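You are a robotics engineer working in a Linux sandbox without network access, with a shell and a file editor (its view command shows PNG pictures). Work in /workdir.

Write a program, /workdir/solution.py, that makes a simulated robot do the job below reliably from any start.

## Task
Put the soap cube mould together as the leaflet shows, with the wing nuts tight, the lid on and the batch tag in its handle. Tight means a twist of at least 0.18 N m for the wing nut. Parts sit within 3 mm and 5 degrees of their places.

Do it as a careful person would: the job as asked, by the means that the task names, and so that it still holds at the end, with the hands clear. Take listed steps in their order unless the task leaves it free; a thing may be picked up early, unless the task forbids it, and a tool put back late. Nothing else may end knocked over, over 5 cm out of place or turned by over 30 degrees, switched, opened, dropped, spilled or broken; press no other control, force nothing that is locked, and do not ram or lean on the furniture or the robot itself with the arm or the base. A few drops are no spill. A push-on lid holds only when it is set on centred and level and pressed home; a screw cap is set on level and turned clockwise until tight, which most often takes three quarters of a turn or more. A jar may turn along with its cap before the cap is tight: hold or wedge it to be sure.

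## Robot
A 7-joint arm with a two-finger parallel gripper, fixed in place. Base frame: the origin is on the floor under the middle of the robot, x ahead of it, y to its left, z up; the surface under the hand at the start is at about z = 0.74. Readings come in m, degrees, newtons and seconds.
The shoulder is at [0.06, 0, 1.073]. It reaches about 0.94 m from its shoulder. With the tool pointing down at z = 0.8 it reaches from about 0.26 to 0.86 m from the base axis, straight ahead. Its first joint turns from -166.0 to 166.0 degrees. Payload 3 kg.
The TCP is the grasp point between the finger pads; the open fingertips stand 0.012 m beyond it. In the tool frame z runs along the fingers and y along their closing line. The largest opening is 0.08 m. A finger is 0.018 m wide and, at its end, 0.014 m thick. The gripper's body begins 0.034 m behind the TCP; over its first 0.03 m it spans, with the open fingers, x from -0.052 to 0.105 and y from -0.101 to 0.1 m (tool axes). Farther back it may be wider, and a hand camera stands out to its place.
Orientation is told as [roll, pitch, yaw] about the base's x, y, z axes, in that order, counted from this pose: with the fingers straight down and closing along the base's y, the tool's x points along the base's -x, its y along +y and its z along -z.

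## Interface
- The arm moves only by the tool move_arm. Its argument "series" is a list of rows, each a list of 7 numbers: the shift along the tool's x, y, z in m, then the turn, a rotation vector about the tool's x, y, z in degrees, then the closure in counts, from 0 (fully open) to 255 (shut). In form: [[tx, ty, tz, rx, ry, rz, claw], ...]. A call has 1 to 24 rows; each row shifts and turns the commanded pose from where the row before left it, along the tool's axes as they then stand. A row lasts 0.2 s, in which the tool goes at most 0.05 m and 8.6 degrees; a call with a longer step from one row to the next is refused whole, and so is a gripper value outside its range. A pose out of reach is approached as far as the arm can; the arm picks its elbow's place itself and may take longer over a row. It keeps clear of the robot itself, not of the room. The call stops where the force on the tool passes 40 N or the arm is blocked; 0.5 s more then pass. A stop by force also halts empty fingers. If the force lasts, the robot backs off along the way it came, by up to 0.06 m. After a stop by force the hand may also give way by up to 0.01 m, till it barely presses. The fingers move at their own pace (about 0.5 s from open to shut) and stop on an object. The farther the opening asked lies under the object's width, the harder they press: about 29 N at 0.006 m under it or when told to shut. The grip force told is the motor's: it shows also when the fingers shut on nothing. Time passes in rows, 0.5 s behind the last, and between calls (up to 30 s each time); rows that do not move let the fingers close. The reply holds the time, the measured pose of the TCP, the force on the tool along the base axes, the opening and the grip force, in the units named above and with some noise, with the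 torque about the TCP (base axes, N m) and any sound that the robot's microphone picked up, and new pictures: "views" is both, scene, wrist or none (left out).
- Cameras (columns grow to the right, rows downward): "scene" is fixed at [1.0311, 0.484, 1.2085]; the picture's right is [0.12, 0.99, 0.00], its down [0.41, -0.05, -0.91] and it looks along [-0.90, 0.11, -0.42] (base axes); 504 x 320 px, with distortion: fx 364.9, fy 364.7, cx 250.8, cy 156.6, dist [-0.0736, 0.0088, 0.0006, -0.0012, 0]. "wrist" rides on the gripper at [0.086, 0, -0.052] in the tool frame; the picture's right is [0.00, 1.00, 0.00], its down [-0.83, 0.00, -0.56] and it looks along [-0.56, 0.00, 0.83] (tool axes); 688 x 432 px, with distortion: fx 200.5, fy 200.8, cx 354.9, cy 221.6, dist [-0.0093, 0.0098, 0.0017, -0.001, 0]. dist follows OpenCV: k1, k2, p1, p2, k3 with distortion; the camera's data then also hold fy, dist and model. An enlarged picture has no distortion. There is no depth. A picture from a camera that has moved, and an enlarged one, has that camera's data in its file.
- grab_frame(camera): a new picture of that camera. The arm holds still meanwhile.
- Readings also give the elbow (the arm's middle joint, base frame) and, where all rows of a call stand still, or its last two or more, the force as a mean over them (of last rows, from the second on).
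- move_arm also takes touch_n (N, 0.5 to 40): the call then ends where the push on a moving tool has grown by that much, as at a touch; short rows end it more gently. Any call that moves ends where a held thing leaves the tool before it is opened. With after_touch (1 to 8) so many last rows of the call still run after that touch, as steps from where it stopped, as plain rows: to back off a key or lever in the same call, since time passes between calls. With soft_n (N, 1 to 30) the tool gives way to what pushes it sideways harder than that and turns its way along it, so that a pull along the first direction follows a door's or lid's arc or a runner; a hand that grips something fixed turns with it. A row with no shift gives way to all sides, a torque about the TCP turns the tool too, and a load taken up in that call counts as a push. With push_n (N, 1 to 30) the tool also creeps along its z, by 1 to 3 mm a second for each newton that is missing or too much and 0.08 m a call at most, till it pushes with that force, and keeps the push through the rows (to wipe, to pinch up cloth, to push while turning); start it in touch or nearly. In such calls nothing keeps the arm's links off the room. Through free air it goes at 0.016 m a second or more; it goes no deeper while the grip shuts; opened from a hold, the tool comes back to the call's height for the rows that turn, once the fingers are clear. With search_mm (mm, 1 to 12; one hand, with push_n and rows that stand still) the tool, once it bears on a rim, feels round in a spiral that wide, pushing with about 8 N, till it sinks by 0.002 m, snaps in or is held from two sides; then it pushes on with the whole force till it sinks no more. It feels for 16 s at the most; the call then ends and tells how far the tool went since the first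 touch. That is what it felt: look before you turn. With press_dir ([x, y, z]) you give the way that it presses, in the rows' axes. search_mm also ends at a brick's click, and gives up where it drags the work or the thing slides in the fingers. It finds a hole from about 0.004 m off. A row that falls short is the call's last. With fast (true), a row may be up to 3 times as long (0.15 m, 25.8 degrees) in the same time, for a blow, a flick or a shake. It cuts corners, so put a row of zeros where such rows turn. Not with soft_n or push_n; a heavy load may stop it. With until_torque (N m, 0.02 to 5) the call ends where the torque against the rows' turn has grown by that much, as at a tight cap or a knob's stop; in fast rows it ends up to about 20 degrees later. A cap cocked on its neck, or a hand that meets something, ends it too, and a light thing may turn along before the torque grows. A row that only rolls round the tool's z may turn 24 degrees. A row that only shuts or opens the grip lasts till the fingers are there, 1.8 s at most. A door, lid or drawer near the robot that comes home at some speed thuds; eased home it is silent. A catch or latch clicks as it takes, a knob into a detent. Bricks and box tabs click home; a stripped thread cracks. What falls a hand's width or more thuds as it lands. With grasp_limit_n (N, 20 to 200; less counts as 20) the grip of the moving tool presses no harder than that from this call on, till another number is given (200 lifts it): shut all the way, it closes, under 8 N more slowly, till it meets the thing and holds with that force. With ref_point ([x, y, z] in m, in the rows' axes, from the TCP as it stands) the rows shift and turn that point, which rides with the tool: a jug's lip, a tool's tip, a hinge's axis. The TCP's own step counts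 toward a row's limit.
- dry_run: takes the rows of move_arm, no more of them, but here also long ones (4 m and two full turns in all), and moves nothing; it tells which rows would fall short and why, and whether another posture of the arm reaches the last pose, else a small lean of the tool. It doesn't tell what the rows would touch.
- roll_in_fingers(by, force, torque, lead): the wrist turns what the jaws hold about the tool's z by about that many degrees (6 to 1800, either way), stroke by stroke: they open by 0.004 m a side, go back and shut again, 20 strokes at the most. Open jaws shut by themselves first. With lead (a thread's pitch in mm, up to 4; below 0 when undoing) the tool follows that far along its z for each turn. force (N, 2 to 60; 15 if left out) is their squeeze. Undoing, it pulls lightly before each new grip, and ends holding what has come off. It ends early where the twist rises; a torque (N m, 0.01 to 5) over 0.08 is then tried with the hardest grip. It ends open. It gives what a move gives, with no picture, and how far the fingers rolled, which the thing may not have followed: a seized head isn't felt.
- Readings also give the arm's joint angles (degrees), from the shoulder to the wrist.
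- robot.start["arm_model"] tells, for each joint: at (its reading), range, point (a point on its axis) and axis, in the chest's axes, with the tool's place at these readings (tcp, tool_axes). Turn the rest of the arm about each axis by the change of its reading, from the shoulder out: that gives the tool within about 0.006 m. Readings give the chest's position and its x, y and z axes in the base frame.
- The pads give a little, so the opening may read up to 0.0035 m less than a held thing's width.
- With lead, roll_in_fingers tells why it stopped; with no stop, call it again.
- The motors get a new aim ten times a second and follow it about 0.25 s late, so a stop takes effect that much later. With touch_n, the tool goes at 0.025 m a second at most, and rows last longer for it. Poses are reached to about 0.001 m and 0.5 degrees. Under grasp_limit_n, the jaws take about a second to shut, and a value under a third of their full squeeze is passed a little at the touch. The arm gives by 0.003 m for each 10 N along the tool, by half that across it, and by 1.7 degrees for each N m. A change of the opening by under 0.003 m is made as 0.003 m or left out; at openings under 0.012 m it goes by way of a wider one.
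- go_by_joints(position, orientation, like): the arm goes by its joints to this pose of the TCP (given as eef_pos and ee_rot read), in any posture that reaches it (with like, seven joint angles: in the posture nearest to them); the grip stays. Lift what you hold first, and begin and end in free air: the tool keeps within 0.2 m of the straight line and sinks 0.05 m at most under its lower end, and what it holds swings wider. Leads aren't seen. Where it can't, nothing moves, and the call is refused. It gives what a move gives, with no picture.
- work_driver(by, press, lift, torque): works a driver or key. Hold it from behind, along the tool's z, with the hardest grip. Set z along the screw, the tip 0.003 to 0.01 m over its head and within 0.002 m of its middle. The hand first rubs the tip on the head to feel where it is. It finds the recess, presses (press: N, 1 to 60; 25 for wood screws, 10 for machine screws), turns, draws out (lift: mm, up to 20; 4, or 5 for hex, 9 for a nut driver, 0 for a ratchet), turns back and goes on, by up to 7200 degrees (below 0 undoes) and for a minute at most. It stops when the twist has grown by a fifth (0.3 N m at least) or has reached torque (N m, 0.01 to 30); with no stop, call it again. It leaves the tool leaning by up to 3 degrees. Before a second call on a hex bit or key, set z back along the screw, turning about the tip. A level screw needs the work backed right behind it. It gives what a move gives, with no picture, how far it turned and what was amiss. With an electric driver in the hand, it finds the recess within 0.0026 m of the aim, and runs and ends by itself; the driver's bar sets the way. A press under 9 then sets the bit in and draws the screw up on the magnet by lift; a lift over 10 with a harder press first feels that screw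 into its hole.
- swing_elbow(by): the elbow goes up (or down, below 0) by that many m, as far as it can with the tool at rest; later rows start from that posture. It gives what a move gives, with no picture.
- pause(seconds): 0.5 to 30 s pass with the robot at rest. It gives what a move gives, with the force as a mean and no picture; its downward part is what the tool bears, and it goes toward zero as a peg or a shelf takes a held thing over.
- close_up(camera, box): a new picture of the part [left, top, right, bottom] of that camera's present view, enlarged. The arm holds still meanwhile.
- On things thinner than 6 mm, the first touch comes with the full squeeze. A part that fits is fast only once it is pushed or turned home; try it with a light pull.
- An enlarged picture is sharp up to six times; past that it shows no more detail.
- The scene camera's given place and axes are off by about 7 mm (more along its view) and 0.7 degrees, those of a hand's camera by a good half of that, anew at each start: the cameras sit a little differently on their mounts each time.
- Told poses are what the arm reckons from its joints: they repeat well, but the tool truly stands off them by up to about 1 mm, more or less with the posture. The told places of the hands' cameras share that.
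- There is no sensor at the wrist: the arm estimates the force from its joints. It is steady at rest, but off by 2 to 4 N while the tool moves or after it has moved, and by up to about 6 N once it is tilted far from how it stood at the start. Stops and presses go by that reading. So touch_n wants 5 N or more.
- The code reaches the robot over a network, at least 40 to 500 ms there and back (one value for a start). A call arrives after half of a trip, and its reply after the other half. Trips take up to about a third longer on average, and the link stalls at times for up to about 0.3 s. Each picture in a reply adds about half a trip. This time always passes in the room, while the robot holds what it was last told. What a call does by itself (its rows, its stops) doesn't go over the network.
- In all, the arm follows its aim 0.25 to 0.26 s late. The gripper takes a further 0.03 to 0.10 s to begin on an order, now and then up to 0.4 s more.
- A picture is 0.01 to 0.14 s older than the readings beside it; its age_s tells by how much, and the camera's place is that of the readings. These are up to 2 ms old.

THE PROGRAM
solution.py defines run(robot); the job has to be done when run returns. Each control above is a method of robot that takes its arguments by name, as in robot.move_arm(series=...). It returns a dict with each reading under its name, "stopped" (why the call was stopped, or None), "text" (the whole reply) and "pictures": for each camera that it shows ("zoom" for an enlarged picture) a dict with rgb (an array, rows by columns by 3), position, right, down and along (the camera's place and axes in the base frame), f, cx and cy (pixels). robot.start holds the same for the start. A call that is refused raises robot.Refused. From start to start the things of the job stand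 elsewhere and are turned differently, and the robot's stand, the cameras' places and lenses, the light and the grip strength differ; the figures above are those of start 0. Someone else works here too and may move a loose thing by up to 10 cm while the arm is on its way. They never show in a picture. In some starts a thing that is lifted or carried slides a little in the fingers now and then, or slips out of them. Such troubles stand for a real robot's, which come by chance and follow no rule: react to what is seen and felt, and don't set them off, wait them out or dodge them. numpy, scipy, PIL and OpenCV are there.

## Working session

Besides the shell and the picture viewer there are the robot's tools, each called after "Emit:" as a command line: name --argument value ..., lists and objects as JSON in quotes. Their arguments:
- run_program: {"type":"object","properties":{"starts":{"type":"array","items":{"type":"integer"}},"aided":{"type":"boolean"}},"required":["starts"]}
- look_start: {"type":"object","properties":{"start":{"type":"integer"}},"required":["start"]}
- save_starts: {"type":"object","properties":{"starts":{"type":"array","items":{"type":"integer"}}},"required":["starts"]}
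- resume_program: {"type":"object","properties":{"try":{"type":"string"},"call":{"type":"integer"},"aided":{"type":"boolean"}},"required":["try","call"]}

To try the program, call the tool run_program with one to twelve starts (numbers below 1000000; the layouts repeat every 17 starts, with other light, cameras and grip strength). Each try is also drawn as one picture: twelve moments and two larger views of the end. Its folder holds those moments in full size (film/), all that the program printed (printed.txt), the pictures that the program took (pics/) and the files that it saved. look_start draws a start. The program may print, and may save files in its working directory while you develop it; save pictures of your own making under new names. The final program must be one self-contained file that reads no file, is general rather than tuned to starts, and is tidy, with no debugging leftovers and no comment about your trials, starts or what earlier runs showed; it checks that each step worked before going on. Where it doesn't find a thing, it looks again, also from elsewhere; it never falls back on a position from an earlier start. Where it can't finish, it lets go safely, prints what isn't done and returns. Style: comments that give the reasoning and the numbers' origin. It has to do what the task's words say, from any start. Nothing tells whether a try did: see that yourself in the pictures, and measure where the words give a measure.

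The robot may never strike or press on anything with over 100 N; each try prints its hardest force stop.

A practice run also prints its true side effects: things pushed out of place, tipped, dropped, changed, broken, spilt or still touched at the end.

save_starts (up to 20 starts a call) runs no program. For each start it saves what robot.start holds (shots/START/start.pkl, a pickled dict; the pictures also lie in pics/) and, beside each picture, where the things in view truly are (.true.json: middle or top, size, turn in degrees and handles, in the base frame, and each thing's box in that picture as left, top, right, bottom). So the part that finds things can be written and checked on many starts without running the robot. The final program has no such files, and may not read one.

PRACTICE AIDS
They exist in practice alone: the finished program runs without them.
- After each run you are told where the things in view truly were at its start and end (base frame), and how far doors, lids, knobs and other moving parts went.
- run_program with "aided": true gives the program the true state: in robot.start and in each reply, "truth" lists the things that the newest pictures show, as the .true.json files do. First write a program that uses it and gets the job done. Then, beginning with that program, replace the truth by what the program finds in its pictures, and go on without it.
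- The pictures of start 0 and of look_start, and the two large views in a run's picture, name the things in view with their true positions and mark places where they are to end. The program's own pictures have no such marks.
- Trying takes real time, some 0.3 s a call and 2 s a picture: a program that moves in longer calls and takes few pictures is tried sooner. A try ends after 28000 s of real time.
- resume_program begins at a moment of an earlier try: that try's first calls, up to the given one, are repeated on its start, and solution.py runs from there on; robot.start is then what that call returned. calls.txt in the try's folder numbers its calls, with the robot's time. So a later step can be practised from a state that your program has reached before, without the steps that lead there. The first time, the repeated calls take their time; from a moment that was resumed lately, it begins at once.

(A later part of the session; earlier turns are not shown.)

```bash
cd /workdir && cat src/i_nuts.py src/z_run.py; cat dev/build.py dev/resume.py dev/x_n.py dev/rep.py; ls dev
```

```text
# ----------------------------------------------------------------------------------------- wing nuts

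WING_SPAN, WING_WIDEST, HUB_WIDTH = 0.033, 14.4 * MM, 16.6 * MM  # the span, its height over the foot; the hub
PITCH = 1.25 * MM  # of an M8 thread
FINGER_END, FINGER_SIDE = 12.3 * MM, 9.3 * MM  # from the TCP
HAND_BODY = draw_hand(0).points[draw_hand(0).points[:, 2] < -0.03]
SWINGS = (0, 30, -30, 60, -60, 90, -90, 120, -120, 150, -150, 180)


class NutGrasp:
    """The tool on a nut that lies any way. The jaws close on the wings' tips or across the hub, and the hand
    leans by `pitch` about their line, to the side where the nut's top leans by `tilt`.

    For the last of the arm's reach, they may come `askew` and take only the nearest 8 mm, which is mostly a wing.
    """

    def __init__(self, nut, on_hub, side, pitch, end, askew=None):
        self.on_hub, self.pitch, self.hull = on_hub, pitch, apply(nut.place, NUT_HULL)
        # Only a grasp along a line of the nut that is about level holds it as it lies.
        slopes = np.degrees(np.arcsin(np.abs(nut.place[2, :2])))
        self.level = slopes[on_hub] <= max(27, slopes.min()) and askew is None
        width, height = (HUB_WIDTH, 6 * MM) if on_hub else (WING_SPAN, WING_WIDEST)
        touched = apply(nut.place, (0, 0, height) + np.outer((-0.5, 0.5), np.eye(3)[on_hub]) * width)
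        frame = standing(touched.mean(axis=0), heading(nut.place[:3, on_hub]) + side + (askew or 0))
        across = apply(inv(frame), self.hull)[:, 1]
        self.frame, self.width = frame @ shift(y=(across.min() + across.max()) / 2), np.ptp(across)
        self.tilt = np.degrees(np.arctan2(frame[:3, 0] @ nut.place[:3, 2], nut.place[2, 2]))
        # The fingers' lowest corner goes 5 mm under what they touch; 3 mm over it the pads' middle is beside that corner.
        deepest = max(touched[:, 2].min() - 5 * MM, self.hull[:, 2].min()) - frame[2, 3]
        slope = np.tan(np.radians(max(pitch, 1)))
        beside = (min(3 * MM / slope, 2 * FINGER_SIDE) - 3 * MM * slope) / 2
        self.tool = (self.frame @ shift(beside, 0, deepest) @ turn('y', pitch) @ shift(-FINGER_SIDE, 0, FINGER_END)
                     @ turn('z', end) @ DOWN)
        if askew is not None:
            sideways, _, depths = apply(inv(self.tool), self.hull).T
            self.tool = self.tool @ shift(z=min(0, depths[np.abs(sideways) < FINGER_SIDE].min(initial=1) + 8 * MM - FINGER_END))

    def carried(self, spot, swing, tipping):
        """The motion that tips nut and tool about the jaws' line, swings them round, and lowers them onto a spot."""
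        motion = turn('z', yaw_of(self.frame) + swing) @ turn('y', tipping) @ inv(self.frame)
        corners = apply(self.tool, [(side * FINGER_SIDE, 0, FINGER_END) for side in (-1, 1)])
        return shift(*spot) @ shift(z=-apply(motion, np.r_[self.hull, corners])[:, 2].min()) @ motion


def nut_grasps(nut, askew=None):
    return [NutGrasp(nut, *choice, askew) for choice in itertools.product((0, 1), (90, -90), range(0, 51, 5), (0, 180))]


class NutFitter:
    """Stands the wing nuts up, starts them on their studs, and runs them down."""
    STROKE = 210       # degrees: half a turn, and the 30 that the open fingers need to reach the wings
    STROKE_START = -170  # the last joint's angle at the start of a stroke; it ends 80 degrees from its other stop
    PLAY = 0.009       # m by which the jaws are wider than a nut that they come down on
    TWIST = 0.4        # N m: the 0.18 asked for, and the 0.2 by which the reading can be off

    def __init__(self, arm, bench):
        self.arm, self.bench = arm, bench
        self.started = None  # the seat whose stud has a nut that isn't tight yet

    # Taking a nut

    def fits_there(self, tool, width, nut):
        around = self.bench.around(nut)
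        return (self.bench.ground.headroom(apply(tool, HAND_BODY)) > 3 * MM and hand_gap(tool, width + self.PLAY, around) > 1.5 * MM
                and Part(WRIST, tool).gap_to(around) > 0 and self.arm.reaches(tool))

    def upright_grasp(self, nut, place, grasp):
        """The tool's pose for taking a nut that stands at this place; None if the hand has no room."""
        tools = (upright(place) @ way @ grasp for way in BOTH_WAYS)
        return max((tool for tool in tools if self.fits_there(tool, WING_SPAN, nut)), key=self.arm.wrist_room, default=None)

    def roomy_spots(self, nut, grasp):
        """Bare spots where this grasp has room however a standing nut is turned; the roomiest come first."""
        ground = self.bench.ground
        best = np.argsort(0.1 * np.linalg.norm(ground.bare - nut.place[:3, 3], axis=1) - np.minimum(ground.room, 0.08))
        roomy = (spot for spot in ground.bare[best[::4]]
                 if all(self.upright_grasp(nut, standing(spot, yaw), grasp) is not None for yaw in range(0, 180, 30)))
        return list(itertools.islice(roomy, 16))

    def plan_righting(self, nut, spots):
        """How to take a nut with the hand leaning one way and set it on its foot leaning the other way.

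        Let go at under 50 degrees, a nut falls onto its foot; 25 leaves room for error.
        Returns the grasp, the tool's pose for setting it down, and the spot.
        """
        def cost(choice):
            grasp, back = choice
            left = abs(grasp.tilt - grasp.pitch - back)
            return 10 * max(left - 25, 0) + 0.7 * min(left, 25) + grasp.pitch + 0.6 * abs(back) + 10 * grasp.on_hub

        grasps = [grasp for grasp in nut_grasps(nut) if grasp.level and self.fits_there(grasp.tool, grasp.width, nut)]
        choices = [(grasp, back) for grasp in grasps for back in range(-45, 51, 5) if abs(grasp.tilt - grasp.pitch - back) < 42]
        for (grasp, back), spot, swing in itertools.product(sorted(choices, key=cost), spots, SWINGS):
            setting = grasp.carried(spot, swing, -grasp.pitch - back) @ grasp.tool
            if self.fits_there(setting, grasp.width, nut):
                dbg('  right nut', grasp.width * 1e3, 'tilt', grasp.tilt, 'leans', grasp.pitch, back, 'swing', swing, spot * 1e3)
                return grasp, setting, spot
        return None

    def plan_shift(self, nut, spots):
        """How to carry a nut, lying as it does, to where the hand has the room and reach to lean far over it."""
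        grasps = sorted(nut_grasps(nut), key=lambda grasp: (not grasp.level, grasp.pitch))
        grasps += [grasp for askew in (0, 10, -10, 20, -20, 30, -30, 45) for grasp in nut_grasps(nut, askew)]
        takings = list(itertools.islice((grasp for grasp in grasps if self.fits_there(grasp.tool, grasp.width, nut)), 4))
        leaning = [grasp for grasp in grasps[::-1] if grasp.level and grasp.tilt > 0 and grasp.pitch >= 35]
        for then, spot, swing, grasp in itertools.product(leaning, spots, SWINGS, takings):
            carried = grasp.carried(spot, swing, 0)
            # The nut may settle 10 degrees off.
            later = [shift(*spot) @ turn('z', off) @ shift(*-spot) @ carried @ then.tool for off in (-10, 10)]
            if all(self.fits_there(tool, then.width, nut) for tool in later) and self.fits_there(carried @ grasp.tool, grasp.width, nut):
                dbg('  shift nut', grasp.width * 1e3, 'tilt', grasp.tilt, 'leans', grasp.pitch, 'then', then.pitch, 'swing', swing, spot * 1e3)
                return grasp, carried @ grasp.tool, spot
        return None

    def grip(self, nut, tool, width):
        """Comes down on a nut until the fingers are there or meet the ground, and lifts it."""
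        arm = self.arm
        arm.travel(raised(tool, 0.05), tool)
        arm.jaws(0.06)
        level = standing(apply(nut.place, NUT_MIDDLE[:3, 3]), 0)
        slide = Freedom([nut], (0.002, 0.002, 0, 0, 0, 3), (0.004, 0.004, 0, 0, 0, 8), level)
        fit = Fit([arm.look(level[:3, 3] + 0.03 * np.r_[np.eye(3), -np.eye(3)])], [slide], self.bench.around(nut))
        dbg('  over nut', mmdeg(slide.step), fit.support)
        if fit.support < 0.5:
            raise Trouble('a wing nut is not where it was')
        tool = slide.motion @ tool
        arm.jaws(width + self.PLAY)
        if arm.move(raised(tool, 0.025)):
            raise Trouble('the hand met something over a wing nut')
        if not arm.move(raised(tool, 0.005), speed=0.025, touch_n=6):
            arm.move(tool, speed=0.006, touch_n=6)
        dbg('  at nut', mmdeg(to_step(inv(tool) @ arm.tool)), arm.force)
        arm.grip(width + self.PLAY)
        self.bench.loose.remove(nut)
        arm.move(raised(arm.aim, 0.025), speed=0.04)
        dbg('  lifted', arm.opening * 1e3, arm.force)
        if arm.opening < MM:
            raise Trouble('the fingers missed the wing nut')

    def move(self, nut, grasp, setting, spot):
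        arm = self.arm
        self.grip(nut, grasp.tool, grasp.width)
        arm.travel(raised(setting, 0.02), setting)
        if not arm.move(raised(setting, 0.004), speed=0.025, touch_n=6):
            arm.move(raised(setting, -0.003), speed=0.006, touch_n=5)
        dbg('  set down', mmdeg(to_step(inv(setting) @ arm.tool)), arm.force)
        arm.release()
        arm.move(raised(arm.aim, 0.03), speed=0.06)
        nut = self.bench.measure_nut(spot)
        if nut is None:
            raise Trouble('a wing nut is not where it was set down')
        self.bench.loose.append(nut)

    def take(self, grasp):
        """Lifts a nut that stands on its foot with this grasp; if there is none, one is first set down that way."""
        bench = self.bench
        if not any(part.shape is NUT for part in bench.loose):
            bench.survey(with_nuts=True)
        for _ in range(6):
            nuts = sorted((part for part in bench.loose if part.shape is NUT), key=lambda nut: tilt_of(nut.place))
            for nut in nuts:
                tool = self.upright_grasp(nut, nut.place, grasp) if tilt_of(nut.place) < 5 else None
                if tool is not None:
                    return self.grip(nut, tool, WING_SPAN)
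            plans = ((nut, planner(nut, self.roomy_spots(nut, grasp)))
                     for planner in (self.plan_righting, self.plan_shift) for nut in nuts)
            nut, plan = next(((nut, plan) for nut, plan in plans if plan), (None, None))
            if nut is None:
                raise Trouble('the hand finds no room at a wing nut' if nuts else 'no wing nut was found')
            self.move(nut, *plan)
        raise Trouble('a wing nut would not stand')

    # On the stud

    def plan_start(self, stud):
        """The grasp on the wings' tips, and the yaws through which it can turn the nut on this stud.

        At the end of its reach the hand has to lean outward, which leaves less of a turn.
        """
        yaws = self.arm.bearing(stud[:3, 3]) - np.arange(self.STROKE_START, 100, 6)
        for pitch in (0, 8, 12, 16, 20):
            # The tips lie 5 mm deep on the pads.
            grasp = shift(z=WING_WIDEST) @ turn('y', -pitch) @ shift(z=FINGER_END - 5 * MM) @ DOWN
            reached = [yaw for yaw in yaws if self.arm.reaches(standing(stud[:3, 3], yaw) @ shift(z=0.008) @ grasp)]
            if len(reached) > 16:
                return turn('z', -90) @ grasp, reached[0] + 90, reached[-1] + 90
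        raise Trouble('a stud is out of reach')

    def start(self, seat):
        """Sets a nut on its stud and turns it in the grip till the thread has taken."""
        arm, bench = self.arm, self.bench
        grasp, first, last = self.plan_start(bench.base @ seat.place)
        dbg('===== nut', seat.place[:2, 3], 'pitch', tilt_of(grasp @ DOWN), 'yaws', first, last, 't', arm.reply['t'])
        self.take(grasp)
        if not arm.holds(WING_SPAN):
            raise Trouble('the fingers missed the tips of the wings')
        in_hand = inv(grasp)

        def tool_over(base, height, yaw):
            return standing(apply(base @ seat.place, (0, 0, height)), yaw) @ inv(in_hand)

        base, in_hand = bench.bring(NUT, in_hand, inv(bench.base) @ tool_over(bench.base, seat.entry + 0.008, first) @ in_hand)
        dbg('  in hand', mmdeg(to_step(grasp @ in_hand)))
        arm.move(tool_over(base, seat.entry + 0.002, first), speed=0.04, rest=1)
        arm.move(tool_over(base, seat.entry - 0.005, first), speed=0.006, touch_n=6)
        dbg('  on stud', mmdeg(to_step(inv(standing((base @ seat.place)[:3, 3], first)) @ arm.tool @ in_hand)), arm.force)
        height = (inv(base @ seat.place) @ arm.tool @ in_hand)[2, 3]
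        lead = PITCH * (first - last) / 360
        arm.move(tool_over(base, height - 0.0005, first))
        arm.follow([tool_over(base, height - 0.0005 - lead * part, first + part * (last - first))
                    for part in np.linspace(0, 1, round((first - last) / 7))[1:]], rest=1)
        dbg('  turned ', mmdeg(to_step(inv(standing((base @ seat.place)[:3, 3], last)) @ arm.tool @ in_hand)), arm.force, arm.torque)
        dbg('  pull', arm.move(raised(arm.aim, 0.002), rest=2), mmdeg(to_step(inv(standing((base @ seat.place)[:3, 3], last)) @ arm.tool @ in_hand)), arm.force, arm.move(raised(arm.aim, -0.0015), rest=1))
        arm.release()
        arm.move(arm.within_reach(raised(arm.aim, 0.03)), speed=0.08)

    def run_down(self, stud, wings, height):
        """Drives the nut with the open fingers astride its hub, as with a key. True once it takes the full twist."""
        arm = self.arm
        bearing = arm.bearing(stud)

        def tool(height, yaw, lean):
            """The tool leans about the height at which it meets the wings."""
            frame = standing(stud + (0, 0, WING_WIDEST), bearing) @ turn('y', -lean)
            return frame @ standing((0, 0, height - WING_WIDEST), yaw - bearing) @ DOWN

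        # Down, the fingers end over the seated hub; up, they clear the wings of a nut that has just taken.
        down, up = HUB_HEIGHT * MM + FINGER_END, 0.046
        lean = next((lean for lean in range(15) if arm.reaches(tool(down, bearing, lean))), 15)
        last = bearing - self.STROKE_START - self.STROKE
        yaw = last + 50 + (wings - last - 50) % 180
        arm.travel(tool(up, yaw, lean))
        arm.jaws(HUB_WIDTH + 0.0034)
        tight, free_strokes = False, (height - 1.5 * MM) / (PITCH / 2)
        for stroke in range(16):
            if arm.move(tool(down, yaw, lean), speed=0.025, touch_n=8):
                break
            # A stop takes effect 0.25 s late, so the strokes that may meet the bar go slowly.
            if arm.roll(yaw - last, pace=23.5 if stroke < free_strokes else 4, until_torque=self.TWIST):
                # A stop at speed can be a jolt: the twist is tried again slowly, from clear of the wings.
                arm.roll(-10)
                dbg('  free', arm.torque, tool_yaw(arm.tool))
                tight = bool(arm.roll(36, pace=1.5, until_torque=self.TWIST))
                dbg('  tight', tight, 'stroke', stroke, 'lean', lean, arm.torque, arm.force, tool_yaw(arm.tool), arm.opening * 1e3)
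                break
            yaw = last + self.STROKE
            arm.move(tool(down, last + 5, lean), tool(up, last + 5, lean))
            arm.roll(5 - self.STROKE, rest=1)
        arm.move(arm.aim @ turn('z', -8), arm.aim @ turn('z', -8) @ shift(z=-0.03))
        return tight

    def put_in(self, seat):
        bench = self.bench
        if self.started is not seat:
            self.start(seat)
            self.started = seat
        tight = False
        for _ in range(5):
            stud = (bench.base @ seat.place)[:3, 3]
            nut = bench.measure_nut(stud + NUT_MIDDLE[:3, 3], stud[2] + np.array([0, 0.004, 0.008]))
            if nut is None or np.linalg.norm(nut.place[:2, 3] - stud[:2]) > 0.008:
                self.started = None
                raise Trouble('a wing nut has come off its stud')
            # The camera puts a seated nut 0.8 mm high.
            height = nut.place[2, 3] - stud[2] - 0.8 * MM
            if tight and height < MM:
                bench.built.append(Part(NUT, standing(seat.place[:3, 3], yaw_of(inv(bench.base) @ nut.place)), seat.place))
                return
            tight = self.run_down(np.r_[nut.place[:2, 3], stud[2]], yaw_of(nut.place), height)
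        raise Trouble('a wing nut would not come tight')


# ------------------------------------------------------------------------------------------- the job

def let_go(arm):
    """Puts what the hand holds back where it came from, and takes the hand up."""
    if arm.load is not None:
        taken_at, _ = arm.load
        if arm.opening > 0.5 * MM:
            with contextlib.suppress(Trouble):
                arm.travel(arm.within_reach(raised(taken_at, 0.025)), taken_at)
                arm.move(raised(taken_at, -0.003), speed=0.02, touch_n=8)
        arm.release()
    arm.rise()


def work(arm, bench, todo):
    builder, nut_fitter = Builder(arm, bench), NutFitter(arm, bench)
    failures = 0
    while todo:
        seat = todo[0]
        dbg(save_state(arm, bench, todo))
        try:
            if seat.shape is LONG_WALL:
                builder.make_room()
            (nut_fitter if seat.shape is NUT else builder).put_in(seat)
        except Trouble as trouble:
            failures += 1
            if failures > 4:
                raise
            print(f'{trouble}; looking again')
            let_go(arm)
            bench.find_mould()
            bench.survey(with_nuts=seat.shape is NUT)
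        else:
            failures = 0
            arm.barred.clear()
            todo.pop(0)


def run(robot):
    arm = Arm(robot)
    bench = Bench(arm)
    todo = [*WALLS_AND_DIVIDERS, *BARS, *NUTS, *LID_AND_TAG]
    try:
        bench.find_base()
        bench.calibrate()
        bench.survey()
        work(arm, bench, todo)
    except Exception as trouble:  # whatever it is, the hand still has to let go safely
        dbg(_tb.format_exc()[-900:] if not isinstance(trouble, Trouble) else '')
        print(f'Stopped: {trouble}. Not done: {", ".join(seat.shape.name for seat in todo)}.')
    with contextlib.suppress(Trouble):
        let_go(arm)
"""build.py [extra.py] [--embed name=file.pkl] : dev build (with recorder); build.py --final : clean build"""
import sys,glob,re,base64,zlib,pickle
src=''.join(open(f).read() for f in sorted(glob.glob('/workdir/src/*.py')))
if '--final' in sys.argv:
    out=[l for l in src.split('\n') if not l.strip().startswith('dbg(')]
    src='\n'.join(out).rstrip('\n')+'\n'
else:
    src+='\nimport base64 as _b64, zlib as _zl\nEMB={}\n'
    for f in sys.argv[1:]:
        if '=' in f:
            n,p=f.split('=')
            if ':' in p: p,k=p.split(':'); raw=pickle.load(open(p,'rb'))[int(k)]
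            else: raw=open(p,'rb').read()
            src+=f"EMB[{n!r}]=_zl.decompress(_b64.b64decode({base64.b64encode(zlib.compress(raw)).decode()!r}))\n"
        else: src+='\n'+open(f).read()
    src+=open('/workdir/dev/rec.py').read()
compile(src,'solution.py','exec'); open('/workdir/solution.py','w').write(src)
"""resume.py RUN CALL [extra.py] : builds a solution that goes on from a saved state (CALL must be a key of states.pkl; without CALL lists them)"""
import sys,glob,pickle,subprocess
d=sorted(glob.glob(f'/workdir/runs/{sys.argv[1]}*'))[0]; S=pickle.load(open(d+'/states.pkl','rb'))
if len(sys.argv)<3: print({k:pickle.loads(v)['left'] for k,v in S.items()}); sys.exit()
pickle.dump(pickle.load(open(d+'/rec.pkl','rb'))[0][2],open('/tmp/st.pkl','wb'))
subprocess.run(['python3','/workdir/dev/build.py','start=/tmp/st.pkl',f'state={d}/states.pkl:{sys.argv[2]}','/workdir/dev/x_boot.py',*sys.argv[3:]])
def run(robot):
    arm,bench,todo=boot(robot); todo=todo[:2]
    try: work(arm,bench,todo)
    except Trouble as e: print('Stopped',e,len(todo))
    let_go(arm)
"rep.py RUNPREFIX: short report on each try of a batch"
import sys,glob,re
for d in sorted(glob.glob(f'/workdir/runs/{sys.argv[1]}*'),key=lambda d:int(d.split('start')[-1])):
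    T=open(d+'/dbg.txt').read().split('\n'); s=int(d.split('start')[-1]); steps=[]
    for l in T:
        if '=====' in l: steps.append([''.join(w[0] for w in l.split('=====')[1].split('grasp')[0].split('[')[0].split()),0])
        elif '  down ' in l: steps[-1][1]+=1
    print(s,f'L{s%17}',' '.join(f'{a}{b or ""}' for a,b in steps))
    for l in T:
        if 'PRINT' in l or 'Error' in l or ('stopped:' in l and not re.search('changed by as much|torque grew',l)): print('    ',l[:150])
build.py
dims.py
dv.py
ev.py
lib0.py
log.py
m0.npy
meas.py
reach.py
rec.py
rep.py
resume.py
s011.pkl
sf.py
show.py
spots.pkl
sub.py
t1.py
t10.py
t11.py
t12.py
t13.py
t14.py
t15.py
t16.py
t17.py
t18.py
t19.py
t2.py
t20.py
t21.py
t22.py
t23.py
t24.py
t25.py
t26.py
t27.py
t28.py
t3.py
t30.py
t31.py
t32.py
t33.py
t34.py
t35.py
t36.py
t37.py
t38.py
t4.py
t5.py
t6.py
t7.py
t8.py
t9.py
x_aided.py
x_boot.py
x_drift.py
x_fly.py
x_n.py
x_prec.py
x_survey.py
x_t.py
x_t1.py
x_wall.py
```

```bash
cd /workdir && cat dev/rec.py dev/x_boot.py dev/x_fly.py; cat dev/t36.py; sed -n 1,200p dev/dv.py
```

```text
# ---- development recorder (not part of the final program)
import pickle as _pk, traceback as _tb, time as _tm
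class Recorder:
    def __init__(s,robot):
        s.r=robot; s.Refused=robot.Refused; s.start=robot.start; s.log=[('start',{},s._strip(robot.start))]; s.n=0; s.fits=[]
    def _strip(s,rep):
        d=dict(rep); d['pictures']={k:{a:b for a,b in p.items() if a!='rgb'} for k,p in rep.get('pictures',{}).items()}; return d
    def __getattr__(s,name):
        def f(**k):
            try: rep=getattr(s.r,name)(**k)
            except s.r.Refused as e:
                s.log.append((name,k,{'refused':str(e)})); raise
            for p in rep.get('pictures',{}).values(): p['ordinal']=s.n; s.n+=1
            s.log.append((name,k,s._strip(rep))); return rep
        return f
    def save(s): _pk.dump(s.log,open('rec.pkl','wb')); _pk.dump(s.fits,open('fits.pkl','wb'))
_REC=None
def dbg(*a):
    np.set_printoptions(precision=2,suppress=True,linewidth=200)
    if a and a[0] is _QUIET: return
    with open('dbg.txt','a') as f: print(f'[{len(_REC.log)-1}|{len(_REC.fits)-1}]',*[round(float(x),2) if isinstance(x,(float,np.floating)) else x for x in a],file=f)
_print=print
def print(*a,**k):
    _print(*a,**k)
    if 'file' not in k: dbg('PRINT',*a)
def mmdeg(step): return np.array(step)*[1e3,1e3,1e3,1,1,1]
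_vi=View.__init__
def _v(self,picture,camera,tool=None,opening=0.): _vi(self,picture,camera,tool,opening); self.ordinal=picture.get('ordinal'); self._o=opening; self._t=tool
View.__init__=_v
_fi=Fit.__init__
def _f(self,views,freedoms,others=()):
    _fi(self,views,freedoms,others)
    nm=lambda L:[(t.shape.name,t.place.copy()) for t in L]
    _REC.fits.append(dict(parts=nm(self.parts),views=[(v.ordinal,v.camera.copy(),v._t,v._o) for v in views],others=nm(others),support=self.support,call=len(_REC.log)-1,
        freedoms=[([self.parts.index(p) for p in f.parts],f.spread,f.search,f.pivot,None if f.view is None else views.index(f.view),f.step) for f in freedoms]))
Fit.__init__=_f
_inner=run
def run(robot):
    global _REC
    _REC=Recorder(robot); t0=_tm.time()
    try: _inner(_REC)
    except Exception: print(_tb.format_exc()[-700:])
    finally: _REC.save(); print('real s',round(_tm.time()-t0),'cpu',round(_tm.process_time()))
def save_state(arm,bench,todo):
    _STATES[len(_REC.log)-1]=_pk.dumps(dict(mount=arm.mount,room=arm.room_camera,base=bench.base,white=bench.white,built=[(p.shape.name,p.place,p.seat) for p in bench.built],loose=[(p.shape.name,p.place) for p in bench.loose],left=len(todo),claw=arm.claw))
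    _pk.dump(_STATES,open('states.pkl','wb')); return _QUIET
_STATES={}; _QUIET=object()
def boot(robot):
    st=_pk.loads(EMB['start']); now=robot.start
    robot.start=st; 
    for p,sh in zip(('wrist','scene'),((432,688,3),(320,504,3))): st['pictures'][p]['rgb']=np.zeros(sh)
    arm=Arm(robot); arm._read(now); arm.aim=arm.tool
    d=_pk.loads(EMB['state']); arm.mount,arm.room_camera,arm.claw=d['mount'],d['room'],d['claw']
    S={s.name:s for s in (BASE,LONG_WALL,SHORT_WALL,LONG_DIVIDER,SHORT_DIVIDER,BAR,LID,TAG,NUT)}
    bench=Bench(arm); bench.base=d['base']; bench.mat=raised(d['base'],-.02); bench.white=d['white']; bench.built=[Part(S[n],p,s) for n,p,s in d['built']]; bench.loose=[Part(S[n],p) for n,p in d['loose'] if n!='wing nut']
    return arm,bench,[*WALLS_AND_DIVIDERS,*BARS,*NUTS,*LID_AND_TAG][-d['left']:]
def run(robot):
    arm,bench,todo=boot(robot)
    try: work(arm,bench,todo)
    except Trouble as e: print('Stopped',e,len(todo))
    let_go(arm)
def run(robot):
    arm=Arm(robot); bench=Bench(arm)
    T=arm.viewpoint(np.array([.165,.70,.769]),82,.36,lean=20,slant=0); like=arm.posture(T)
    def fly(T,**k):
        o=Rotation.from_matrix((T @ DOWN)[:3, :3]).as_euler('xyz', degrees=True)
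        try: r=arm.call('go_by_joints',position=T[:3,3].tolist(),orientation=o.tolist(),**k); arm.aim=T; arm._read(r); dbg('EXP ok',arm.joints); return True
        except Trouble as e: dbg('EXP',e); return False
    def swing():
        try: r=robot.swing_elbow(by=.1); arm._read(r); dbg('EXP swing',arm.joints,r['elbow'],r['text'][-300:].replace('\n',' | '))
        except robot.Refused as e: dbg('EXP',e)
    if not fly(T,like=[float(a) for a in like]):
        swing()
        if not fly(T,like=[float(a) for a in like]):
            dbg('EXP',arm.move(raised(arm.aim,-.1)),arm.tool[:3,3],arm.joints,arm.reply['elbow'])
            if not fly(T,like=[float(a) for a in like]):
                swing(); fly(T,like=[float(a) for a in like])
    fly(tool_pose((.45,.3,1.25),10)@turn('y',45)); robot.grab_frame(camera='wrist')
    fly(tool_pose((.45,.3,1.25),10)@turn('y',-45)); robot.grab_frame(camera='wrist')
exec(open('/workdir/dev/dv.py').read())
np.set_printoptions(precision=0)
for d in sorted(glob.glob('/workdir/runs/043*')+glob.glob('/workdir/runs/030*')):
    if '41' in d[-3:]: continue
    L=pickle.load(open(d+'/rec.pkl','rb')); J=None; out=[]
    for i,(n,k,r) in enumerate(L):
        if n=='go_by_joints':
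            T=pose(k['position'],Rotation.from_euler('xyz',k['orientation'],degrees=True).as_matrix())@DOWN
            lean=tilt_of(T@DOWN)
            if ('refused' in r and 'like' in k) or ('like' not in k and 'refused' not in r) or (lean>28 and 'like' in k):
                out.append(f"{i} {'REF' if 'refused' in r else 'ok '} {'like' if 'like' in k else 'any '} {np.array(k['position'])*1e3} lean {lean:.0f} from {J} to {np.array(k['like']) if 'like' in k else ''} got {np.array(r.get('joint angles',[]))} {r.get('refused','')[25:60]}")
        if 'joint angles' in r: J=np.array(r['joint angles'])
    if out: print(d[-7:]); print('\n'.join(o.replace('.','').replace('  ',' ').replace('  ',' ') for o in out[:9]))
import sys,pickle,glob,json,time,os
for f in sorted(glob.glob('/workdir/src/*.py')): exec(compile(open(f).read(),f,'exec'))
from PIL import Image, ImageDraw
np.set_printoptions(precision=2,suppress=True,linewidth=170)
MT=pose((.086,-.0016,-.0518),Rotation.from_matrix(np.array([[0,1,0],[-.827,0,-.5622],[-.5622,0,.827]]).T).as_matrix())
def overlay(view,things,others=(),scale=2,crop=False,hand=False,gain=1.):
    im=cv2.resize(np.clip(view.rgb*gain,0,255).astype(np.uint8),None,fx=scale,fy=scale,interpolation=cv2.INTER_CUBIC)
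    if hand and len(view.hand):
        u,v=np.meshgrid(np.arange(0,view.extent[0],4),np.arange(0,view.extent[1],4)); uv=np.c_[u.ravel(),v.ravel()]
        P=apply(view.camera,np.c_[(uv-view.centre)/view.focal,np.ones(len(uv))])
        for q in uv[view.hidden(P,view.hand)]: cv2.circle(im,tuple(int(a) for a in (q+.5)*scale),1,(255,0,255),-1)
    e=Edges(view,things,others,.001) if things else None
    if e is not None and len(e.points):
        g,w=e.match(np.zeros(len(e.points)),np.hypot(1,.4*MM/e.pixel_size))
        for p,n,ww in zip(e.pixels,e.normals,w):
            t=np.array([n[1],-n[0]])*2.5/scale; a=((p-t+.5)*scale-.5)*16; b=((p+t+.5)*scale-.5)*16
            cv2.line(im,tuple(int(x) for x in a),tuple(int(x) for x in b),(0,255,0) if ww>.5 else (255,255,0) if ww>.15 else (255,0,0),1,cv2.LINE_AA,4)
        if crop:
            lo=np.maximum((e.pixels.min(0)-15)*scale,0).astype(int); hi=((e.pixels.max(0)+15)*scale).astype(int); im=im[lo[1]:hi[1],lo[0]:hi[0]]
    return im
def sheet(ims,out='/workdir/m1.png',width=1500,labels=None):
    x=y=h=0; pos=[]
    for i in ims:
        if x+i.shape[1]>width and x>0: x=0;y+=h+3;h=0
        pos.append((x,y)); x+=i.shape[1]+3; h=max(h,i.shape[0])
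    W=Image.new('RGB',(max(p[0]+i.shape[1] for p,i in zip(pos,ims)),y+h)); d=ImageDraw.Draw(W)
    for k,(p,i) in enumerate(zip(pos,ims)):
        W.paste(Image.fromarray(np.ascontiguousarray(i).astype(np.uint8)),p)
        if labels: d.text((p[0]+2,p[1]+2),str(labels[k]),fill=(255,255,0))
    W.save(out)
def mmdeg(step): return np.array(step)*[1e3,1e3,1e3,1,1,1]
def dbg(*a): print(*a)
def load(run,idx):
    "picture dict of call idx in a run folder"
    f=glob.glob(f'/workdir/runs/{run}/pics/{idx:03d}_*.json')[-1]; d=json.load(open(f)); d['rgb']=np.array(Image.open(f[:-5]+'.png').convert('RGB')); return d
def zooms(run): return [int(os.path.basename(f)[:3]) for f in sorted(glob.glob(f'/workdir/runs/{run}/pics/*_zoom.json'))]
def pics(run): return [int(os.path.basename(f)[:3]) for f in sorted(glob.glob(f'/workdir/runs/{run}/pics/*.json'))]
SHN={s.name:s for s in (BASE,LONG_WALL,SHORT_WALL,LONG_DIVIDER,SHORT_DIVIDER,BAR,LID,TAG,NUT)}
def rundir(run): return sorted(glob.glob(f'/workdir/runs/{run}*'))[0]
def nth(run,k):
    f=sorted(glob.glob(rundir(run)+'/pics/*_zoom.json'),key=lambda f:int(os.path.basename(f).split('_')[0]))[k]; d=json.load(open(f)); d['rgb']=np.array(Image.open(f[:-5]+'.png').convert('RGB')); return d
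def fits(run): return pickle.load(open(rundir(run)+'/fits.pkl','rb'))
def refit(run,k):
    "views, freedoms, others of a recorded fit"
    f=fits(run)[k]; P=[Part(SHN[n],p) for n,p in f['parts']]; V=[View(nth(run,o),c,t,op) for o,c,t,op in f['views']]
    return V,[Freedom([P[i] for i in idx],sp,se,pv,None if v is None else V[v]) for idx,sp,se,pv,v,_ in f['freedoms']],[Part(SHN[n],p) for n,p in f['others']]
def show_fit(fit,scale=1.5,gain=1.2,crop=False):
    return [overlay(v,[Part(p.shape,fit.place_of(p,v)) for p in fit.parts],fit.others,scale=scale,gain=gain,crop=crop) for v in fit.views]
SURVEY={s:(f'013_start{s}' if s in (1,2,5,6,7) else f'014_start{s}') for s in range(17)}
def survey(s):
    run=SURVEY[s]; d=pickle.load(open(rundir(run)+'/survey.pkl','rb'))
    d['views']=[View(nth(run,o),c,t,op) for o,t,c,op in d['views']]; return d
SH={'long mould wall':LONG_WALL,'short mould wall':SHORT_WALL,'long divider':LONG_DIVIDER,'short divider':SHORT_DIVIDER,'clamp bar':BAR,'mould lid':LID,'batch tag':TAG,'wing nut':NUT}
def true_parts(s):
    th={}
    for t in survey_truth(s): th[(t['name'],tuple(t['centre']))]=t
    for c in ('scene','wrist'):
        for t in json.load(open(f'/workdir/shots/{s}/pics/000_{c}.true.json'))['things']: th[(t['name'],tuple(t['centre']))]=t
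    out=[]
    for t in th.values():
        if t['name'] in SH:
            sh=SH[t['name']]; p=Part(sh,standing(np.array(t['centre'])-(0,0,sh.size[2]/2),t['yaw']-(90 if sh is BAR else 0))); p.t=t
            if not any(q.shape is sh and distance(q.place,p.place)<.003 for q in out): out.append(p)
    return out
def survey_truth(s): return pickle.load(open(rundir(SURVEY[s])+'/survey.pkl','rb'))['truth']
class _R: pass
def restore(run,call):
    "arm, bench (as saved at that call) and the call log"
    d=rundir(run); L=pickle.load(open(d+'/rec.pkl','rb')); r=_R(); r.start=L[0][2]
    for p,sh in zip(('wrist','scene'),((432,688,3),(320,504,3))): r.start['pictures'][p]['rgb']=np.zeros(sh)
    arm=Arm(r); s=pickle.loads(pickle.load(open(d+'/states.pkl','rb'))[call]); arm.mount,arm.room_camera=s['mount'],s['room']
    bench=Bench(arm); bench.base=s['base']; bench.mat=raised(s['base'],-.02); bench.white=s['white']; bench.built=[Part(SHN[n],p,q) for n,p,q in s['built']]; bench.loose=[Part(SHN[n],p) for n,p in s['loose']]
    return arm,bench,L
def views_of(run,arm,L,a,b,camera='wrist'):
    out=[]; w=.08
    for i,(n,k,r) in enumerate(L[:b+1]):
        w=r.get('gripper_width',w)
        if i>=a and n=='close_up' and k['camera']==camera:
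            p=nth(run,r['pictures']['zoom']['ordinal'])
            if camera=='wrist': t=told_camera(p)@inv(arm.told_mount); out.append(View(p,t@arm.mount,t,w))
            else: out.append(View(p,arm.room_camera))
    return out
```

```bash
cd /workdir && python3 dev/rep.py 043 | cut -c1-170; python3 dev/t36.py 043 | head -40
```

```text
68 L0 lw2 lw2 sw2 sw2 ld2 ld2 sd2 sd2 sd2 sd2 cb3 cb1 n n n n l1 bt2
     [868|482] PRINT real s 2284 cpu 193
69 L1 lw2 lw3 sw2 sw2 ld2 ld2 sd2 sd2 sd2 sd2 cb3 cb1 n n n n n n n l
     [537|285]    stopped: the held thing left the tool; the commanded pose is now the measured o [ 0.7 -0.4 -0.6] [0.12 0.1  0.09] 0.0
     [537|285] PRINT the arm was stopped on its way: the held thing left the tool; the commanded pose is now the measured one; looking again
     [584|367] PRINT a wing nut is not where it was; looking again
     [642|449]    stopped: the held thing left the tool; the commanded pose is now the measured o [ 1.1 -0.5 -1.3] [-0.01  0.12  0.09] 0.0
     [642|449] PRINT the arm was stopped on its way: the held thing left the tool; the commanded pose is now the measured one; looking again
     [1028|742]    stopped: the held thing left the tool; the commanded pose is now the measured o [ 1.3  2.9 -2.2] [-0.26 -0.03  0.04] 0.0
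     [1028|742] PRINT the arm was stopped on its way: the held thing left the tool; the commanded pose is now the measured one; looking again
     [1065|755] PRINT no lid was found; looking again
     [1101|768] PRINT no lid was found; looking again
     [1137|781] PRINT no lid was found; looking again
     [1173|792] PRINT Stopped: no lid was found. Not done: lid, batch tag.
     [1173|792] PRINT real s 2673 cpu 341
70 L2 lw2 lw3 sw3 sw2 ld2 ld2 sd2 sd2 sd2 sd2 cb3 cb1 n n n n n n n n
     [756|414] PRINT the arm found no way to a pose; looking again
     [800|448] PRINT the arm found no way to a pose; looking again
     [847|482] PRINT the arm found no way to a pose; looking again
     [892|516]    stopped: a row fell short [ 1.6 -5.3  2. ] [ 0.2   0.08 -0.05] 31.5
     [892|516] PRINT the arm was stopped on its way: a row fell short; looking again
     [941|550] PRINT Stopped: the arm found no way to a pose. Not done: wing nut, lid, batch tag.
     [946|550] PRINT real s 2405 cpu 238
73 L5 lw3 lw2 sw3 sw2 ld2 ld2 sd2 sd26 sd2 sd2 sd2 cb1 cb4 n n n n n n n n n n n n
     [393|152] PRINT the short divider would not go in; looking again
     [694|507] PRINT a wing nut is not where it was; looking again
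     [1047|934] PRINT the arm found no way to a pose; looking again
     [1098|992]    stopped: the held thing left the tool; the commanded pose is now the measured o [-0.2  0.4  1.9] [-0.04 -0.08 -0.07] 0.0
     [1098|992] PRINT the arm was stopped on its way: the held thing left the tool; the commanded pose is now the measured one; looking again
     [1252|1316] PRINT the arm found no way to a pose; looking again
     [1562|1767] PRINT no wing nut was found; looking again
     [1736|2094] PRINT no wing nut was found; looking again
     [1903|2397] PRINT no wing nut was found; looking again
     [2086|2748] PRINT no wing nut was found; looking again
     [2253|3051] PRINT Stopped: no wing nut was found. Not done: wing nut, lid, batch tag.
     [2254|3051] PRINT real s 4653 cpu 1232
74 L6 lw3 lw3 sw2 sw2 ld2 ld2 sd2 sd2 sd2 sd2 cb3 cb1 n n n n l l l l l
     [840|473] PRINT the mould was not found again; looking again
     [872|483] PRINT the fingers missed the lid; looking again
     [913|501] PRINT the mould was not found again; looking again
     [954|519] PRINT the mould was not found again; looking again
     [998|537] PRINT Stopped: the mould was not found again. Not done: lid, batch tag.
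     [1003|537] PRINT real s 2405 cpu 220
75 L7 lw3 lw2 sw2 sw2 ld2 ld3 sd2 sd2 sd2 sd2 cb1 cb1 n n n n l l1 bt2
     [48|33]    stopped: stopped in row 6: the held thing left the tool; the commanded pose is  [-2.  -0.4 -2.7] [ 0.02 -0.17  0.08] 0.0
     [48|33] PRINT the arm was stopped on its way: stopped in row 6: the held thing left the tool; the commanded pose is now the measured one; looking agai
     [79|56]    stopped: stopped in row 4: the held thing left the tool; the commanded pose is  [ 0.4 -1.6 -1.9] [0.18 0.15 0.1 ] 0.0
     [79|56] PRINT the fingers missed the clamp bar; looking again
     [575|304]    stopped: stopped in row 1: the held thing left the tool; the commanded pose is  [-1.1  0.4 -0.3] [-0.13 -0.14  0.14] 20.1
     [848|457]    stopped: stopped in row 2: the held thing left the tool; the commanded pose is  [ 0.6  0.5 -0.5] [-0.17  0.    0.04] 19.8
     [864|482]    stopped: stopped in row 4: the held thing left the tool; the commanded pose is  [-2.3  1.3 -0.4] [-0.3  -0.28  0.04] 0.0
     [864|482] PRINT the fingers missed the lid; looking again
     [941|513] PRINT real s 2216 cpu 214
76 L8 lw2 lw3 sw2 sw2 ld2 ld2 sd2 sd2 sd2 sd2 cb2 cb3 n n n n n n n n n l1 bt2
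     [613|313]    stopped: stopped in row 2: the held thing left the tool; the commanded pose is  [0.  0.1 2.9] [ 0.11 -0.11  0.  ] 20.3
     [634|338]    stopped: a row fell short [-1.   2.6  2.6] [-0.21 -0.18  0.01] 14.7
     [634|338] PRINT the arm was stopped on its way: a row fell short; looking again
     [830|497] PRINT the arm found no way to a pose; looking again
     [878|531] PRINT the arm found no way to a pose; looking again
     [922|565] PRINT the arm found no way to a pose; looking again
     [970|599] PRINT the arm found no way to a pose; looking again
     [1175|730] PRINT real s 2898 cpu 311
79 L11 lw2 lw2 sw2 sw2 ld2 ld2 sd2 sd2 sd2 sd2 cb3 cb1 n n n n l1 bt2
     [798|436]    stopped: stopped in row 2: the held thing left the tool; the commanded pose is  [-1.  -1.4  2.3] [ 0.01 -0.04  0.12] 20.5
     [862|482] PRINT real s 2198 cpu 193
80 L12 lw3 lw2 sw2 sw2 ld2 ld2 sd2 sd2 sd2 sd2 cb2 cb1 n n n n l1 bt2
     [911|532] PRINT real s 2365 cpu 221
81 L13 lw3 lw2 sw2 sw2 ld2 ld2 sd2 sd2 sd2 sd2 cb1 cb2 n n n n n l1 bt2
     [535|283]    stopped: stopped in row 5: the held thing left the tool; the commanded pose is  [ 2.2 -1.3  0. ] [0.1  0.22 0.14] 0.0
     [535|283] PRINT the arm was stopped on its way: stopped in row 5: the held thing left the tool; the commanded pose is now the measured one; looking ag
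     [1013|639] PRINT real s 2683 cpu 270
82 L14 
     [14|0] PRINT Stopped: the base was not seen well enough. Not done: long wall, long wall, short wall, short wall, long divider, long divider, short div
     [14|0] PRINT real s 58 cpu 10
84 L16 lw3 lw3 sw2 sw2 ld2 ld2 sd2 sd2 sd2 sd2 cb2 cb1 n n n n n n n n n n n n
     [462|282]    stopped: the held thing left the tool; the commanded pose is now the measured o [-2.4  0.  -0.7] [ 0.12 -0.09  0.07] 0.0
     [462|282] PRINT the arm was stopped on its way: the held thing left the tool; the commanded pose is now the measured one; looking again
     [629|463]    stopped: stopped in row 3: the held thing left the tool; the commanded pose is  [ 0.2 -0.5  2.2] [ 0.09  0.05 -0.08] 20.3
     [766|564] PRINT the arm found no way to a pose; looking again
     [821|622] PRINT the arm found no way to a pose; looking again
     [897|705]    stopped: stopped in row 3: the held thing left the tool; the commanded pose is  [ 1.2 -1.2 -1.2] [0.24 0.25 0.09] 0.0
     [897|705] PRINT the arm was stopped on its way: stopped in row 3: the held thing left the tool; the commanded pose is now the measured one; looking ag
     [1016|789]    stopped: stopped in row 1: the held thing left the tool; the commanded pose is  [ 1.7 -1.   0.9] [0.19 0.26 0.12] 19.9
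     [1018|789]    stopped: stopped in row 2: the held thing left the tool; the commanded pose is  [-1.6  0.3  6.1] [0.14 0.13 0.02] 19.6
     [1038|814] PRINT the arm found no way to a pose; looking again
     [1083|848]    stopped: stopped in row 4: the held thing left the tool; the commanded pose is  [ 1.6 -0.1  1.1] [-0.1   0.05  0.22] 0.0
     [1083|848] PRINT the arm was stopped on its way: stopped in row 4: the held thing left the tool; the commanded pose is now the measured one; looking a
     [1139|906] PRINT a wing nut is not where it was set down; looking again
     [1179|940] PRINT the arm found no way to a pose; looking again
     [1227|974]    stopped: a row fell short [ 1.7 -1.8  1.3] [0.1  0.02 0.39] 31.4
     [1227|974] PRINT Stopped: the arm was stopped on its way: a row fell short. Not done: wing nut, lid, batch tag.
     [1233|974] PRINT real s 3023 cpu 408
start37
661 ok like [520 592 950] lean 50 from [ 36 12 8 127 22 26 -54] to [ 64 78 -3 43 -45 81 -58] got [ 56 58 14 54 -59 92 -61] 
767 ok like [241 416 950] lean 50 from [ 90 36 4 73 -3 71 -46] to [ 54 26 6 144 143 41 5] got [ 80 -9 -14 153 120 21 40] 
778 REF like [331 452 950] lean 50 from [ 78 -9 -11 153 120 21 40] to [ 29 34 24 130 129 28 -172] got [] thing moved
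779 ok any [331 452 950] lean 50 from [ 78 -9 -11 153 120 21 40] to got [ -38 -21 93 143 110 45 -124] 
start44
951 ok like [-31 515 950] lean 50 from [ 34 12 18 131 30 20 -59] to [109 48 -0 95 -26 82 -20] got [ 97 30 16 97 -31 100 -22] 
start55
873 REF like [-250 613 950] lean 0 from [ 74 1 -6 123 0 56 -49] to [116 25 0 105 0 50 -74] got [] thing moved
874 ok any [-250 613 950] lean 0 from [ 74 1 -6 123 0 56 -49] to got [101 33 19 92 -12 57 -66] 
start63
659 ok like [609 569 950] lean 35 from [ 38 54 4 54 -4 72 -135] to [ 53 62 -6 73 -46 32 -89] got [ 61 43 -15 81 -29 39 -105] 
start66
88 REF like [-273 589 950] lean 0 from [89 34 -4 88 2 58 85] to [122 25 0 105 0 50 -62] got [] thing moved
89 ok any [-273 589 950] lean 0 from [89 34 -4 88 2 58 85] to got [ 88 35 38 95 -25 59 -49] 
403 REF like [-313 590 1030] lean 20 from [ 94 22 3 107 -1 51 7] to [122 25 0 105 0 50 32] got [] thing moved
404 ok any [-313 590 1030] lean 20 from [ 94 22 3 107 -1 51 7] to got [102 49 32 55 -12 98 38] 
817 REF like [-282 690 950] lean 0 from [ 90 4 -20 119 2 57 -49] to [113 25 0 105 0 50 -20] got [] thing moved
818 ok any [-282 690 950] lean 0 from [ 90 4 -20 119 2 57 -49] to got [114 49 4 62 -3 69 -15] 
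start68
708 ok like [ 10 463 950] lean 50 from [ 60 -6 1 150 46 20 -77] to [110 38 -2 116 -36 69 -21] got [ 97 16 13 118 -36 87 -29] 
start69
878 ok like [284 425 950] lean 35 from [ 58 0 -6 138 0 42 108] to [ 59 27 4 135 127 20 -155] got [ 14 -7 50 149 81 21 -102] 
start70
744 ok like [373 458 950] lean 50 from [ 86 45 2 58 -2 77 -46] to [ 42 35 10 126 138 31 12] got [ 19 8 38 135 113 17 45] 
755 REF like [334 496 950] lean 50 from [ 20 8 37 135 114 17 45] to [ 63 33 -3 125 144 32 -162] got [] thing moved
757 ok like [373 458 950] lean 50 from [ 20 8 37 135 114 17 45] to [ 42 35 10 126 139 31 11] got [ 20 8 37 135 114 17 45] 
788 ok like [374 458 950] lean 50 from [ 54 7 -0 129 0 44 -48] to [ 42 35 10 126 137 31 12] got [ 19 8 38 135 112 18 46] 
799 REF like [462 493 950] lean 50 from [ 17 8 40 135 113 17 45] to [ 33 42 16 110 120 23 -156] got [] thing moved
801 ok like [374 458 950] lean 50 from [ 17 8 40 135 113 17 45] to [ 42 35 10 126 138 31 12] got [ 17 8 40 135 113 17 45] 
835 ok like [374 458 950] lean 50 from [ 53 7 0 129 0 44 -48] to [ 42 35 10 126 137 31 12] got [ 18 8 38 135 113 17 45] 
846 REF like [398 494 950] lean 50 from [ 17 8 40 135 114 17 44] to [ 32 40 22 116 135 21 -170] got [] thing moved
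848 ok like [374 457 950] lean 50 from [ 17 8 40 135 114 17 44] to [ 42 35 10 126 138 31 12] got [ 17 8 40 135 114 17 44] 
start73
624 REF like [-278 563 1030] lean 20 from [ 82 53 2 55 -2 72 -46] to [121 25 0 105 0 50 30] got [] thing moved
625 ok any [-278 563 1030] lean 20 from [ 82 53 2 55 -2 72 -46] to got [96 38 32 74 -8 90 35] 
762 REF like [-278 563 1030] lean 20 from [ 82 53 2 56 -2 72 -47] to [121 25 0 105 0 50 30] got [] thing moved
763 ok any [-278 563 1030] lean 20 from [ 82 53 2 56 -2 72 -47] to got [95 37 33 74 -8 90 36] 
929 ok like [550 549 950] lean 50 from [ 52 2 -8 140 30 23 -59] to [ 63 68 -7 61 -46 71 -55] got [ 71 50 -18 70 -36 75 -66] 
1035 ok like [321 357 950] lean 50 from [ 90 -3 0 128 0 55 -49] to [ 40 26 6 145 130 42 7] got [ 61 -11 -10 156 104 28 45] 
```

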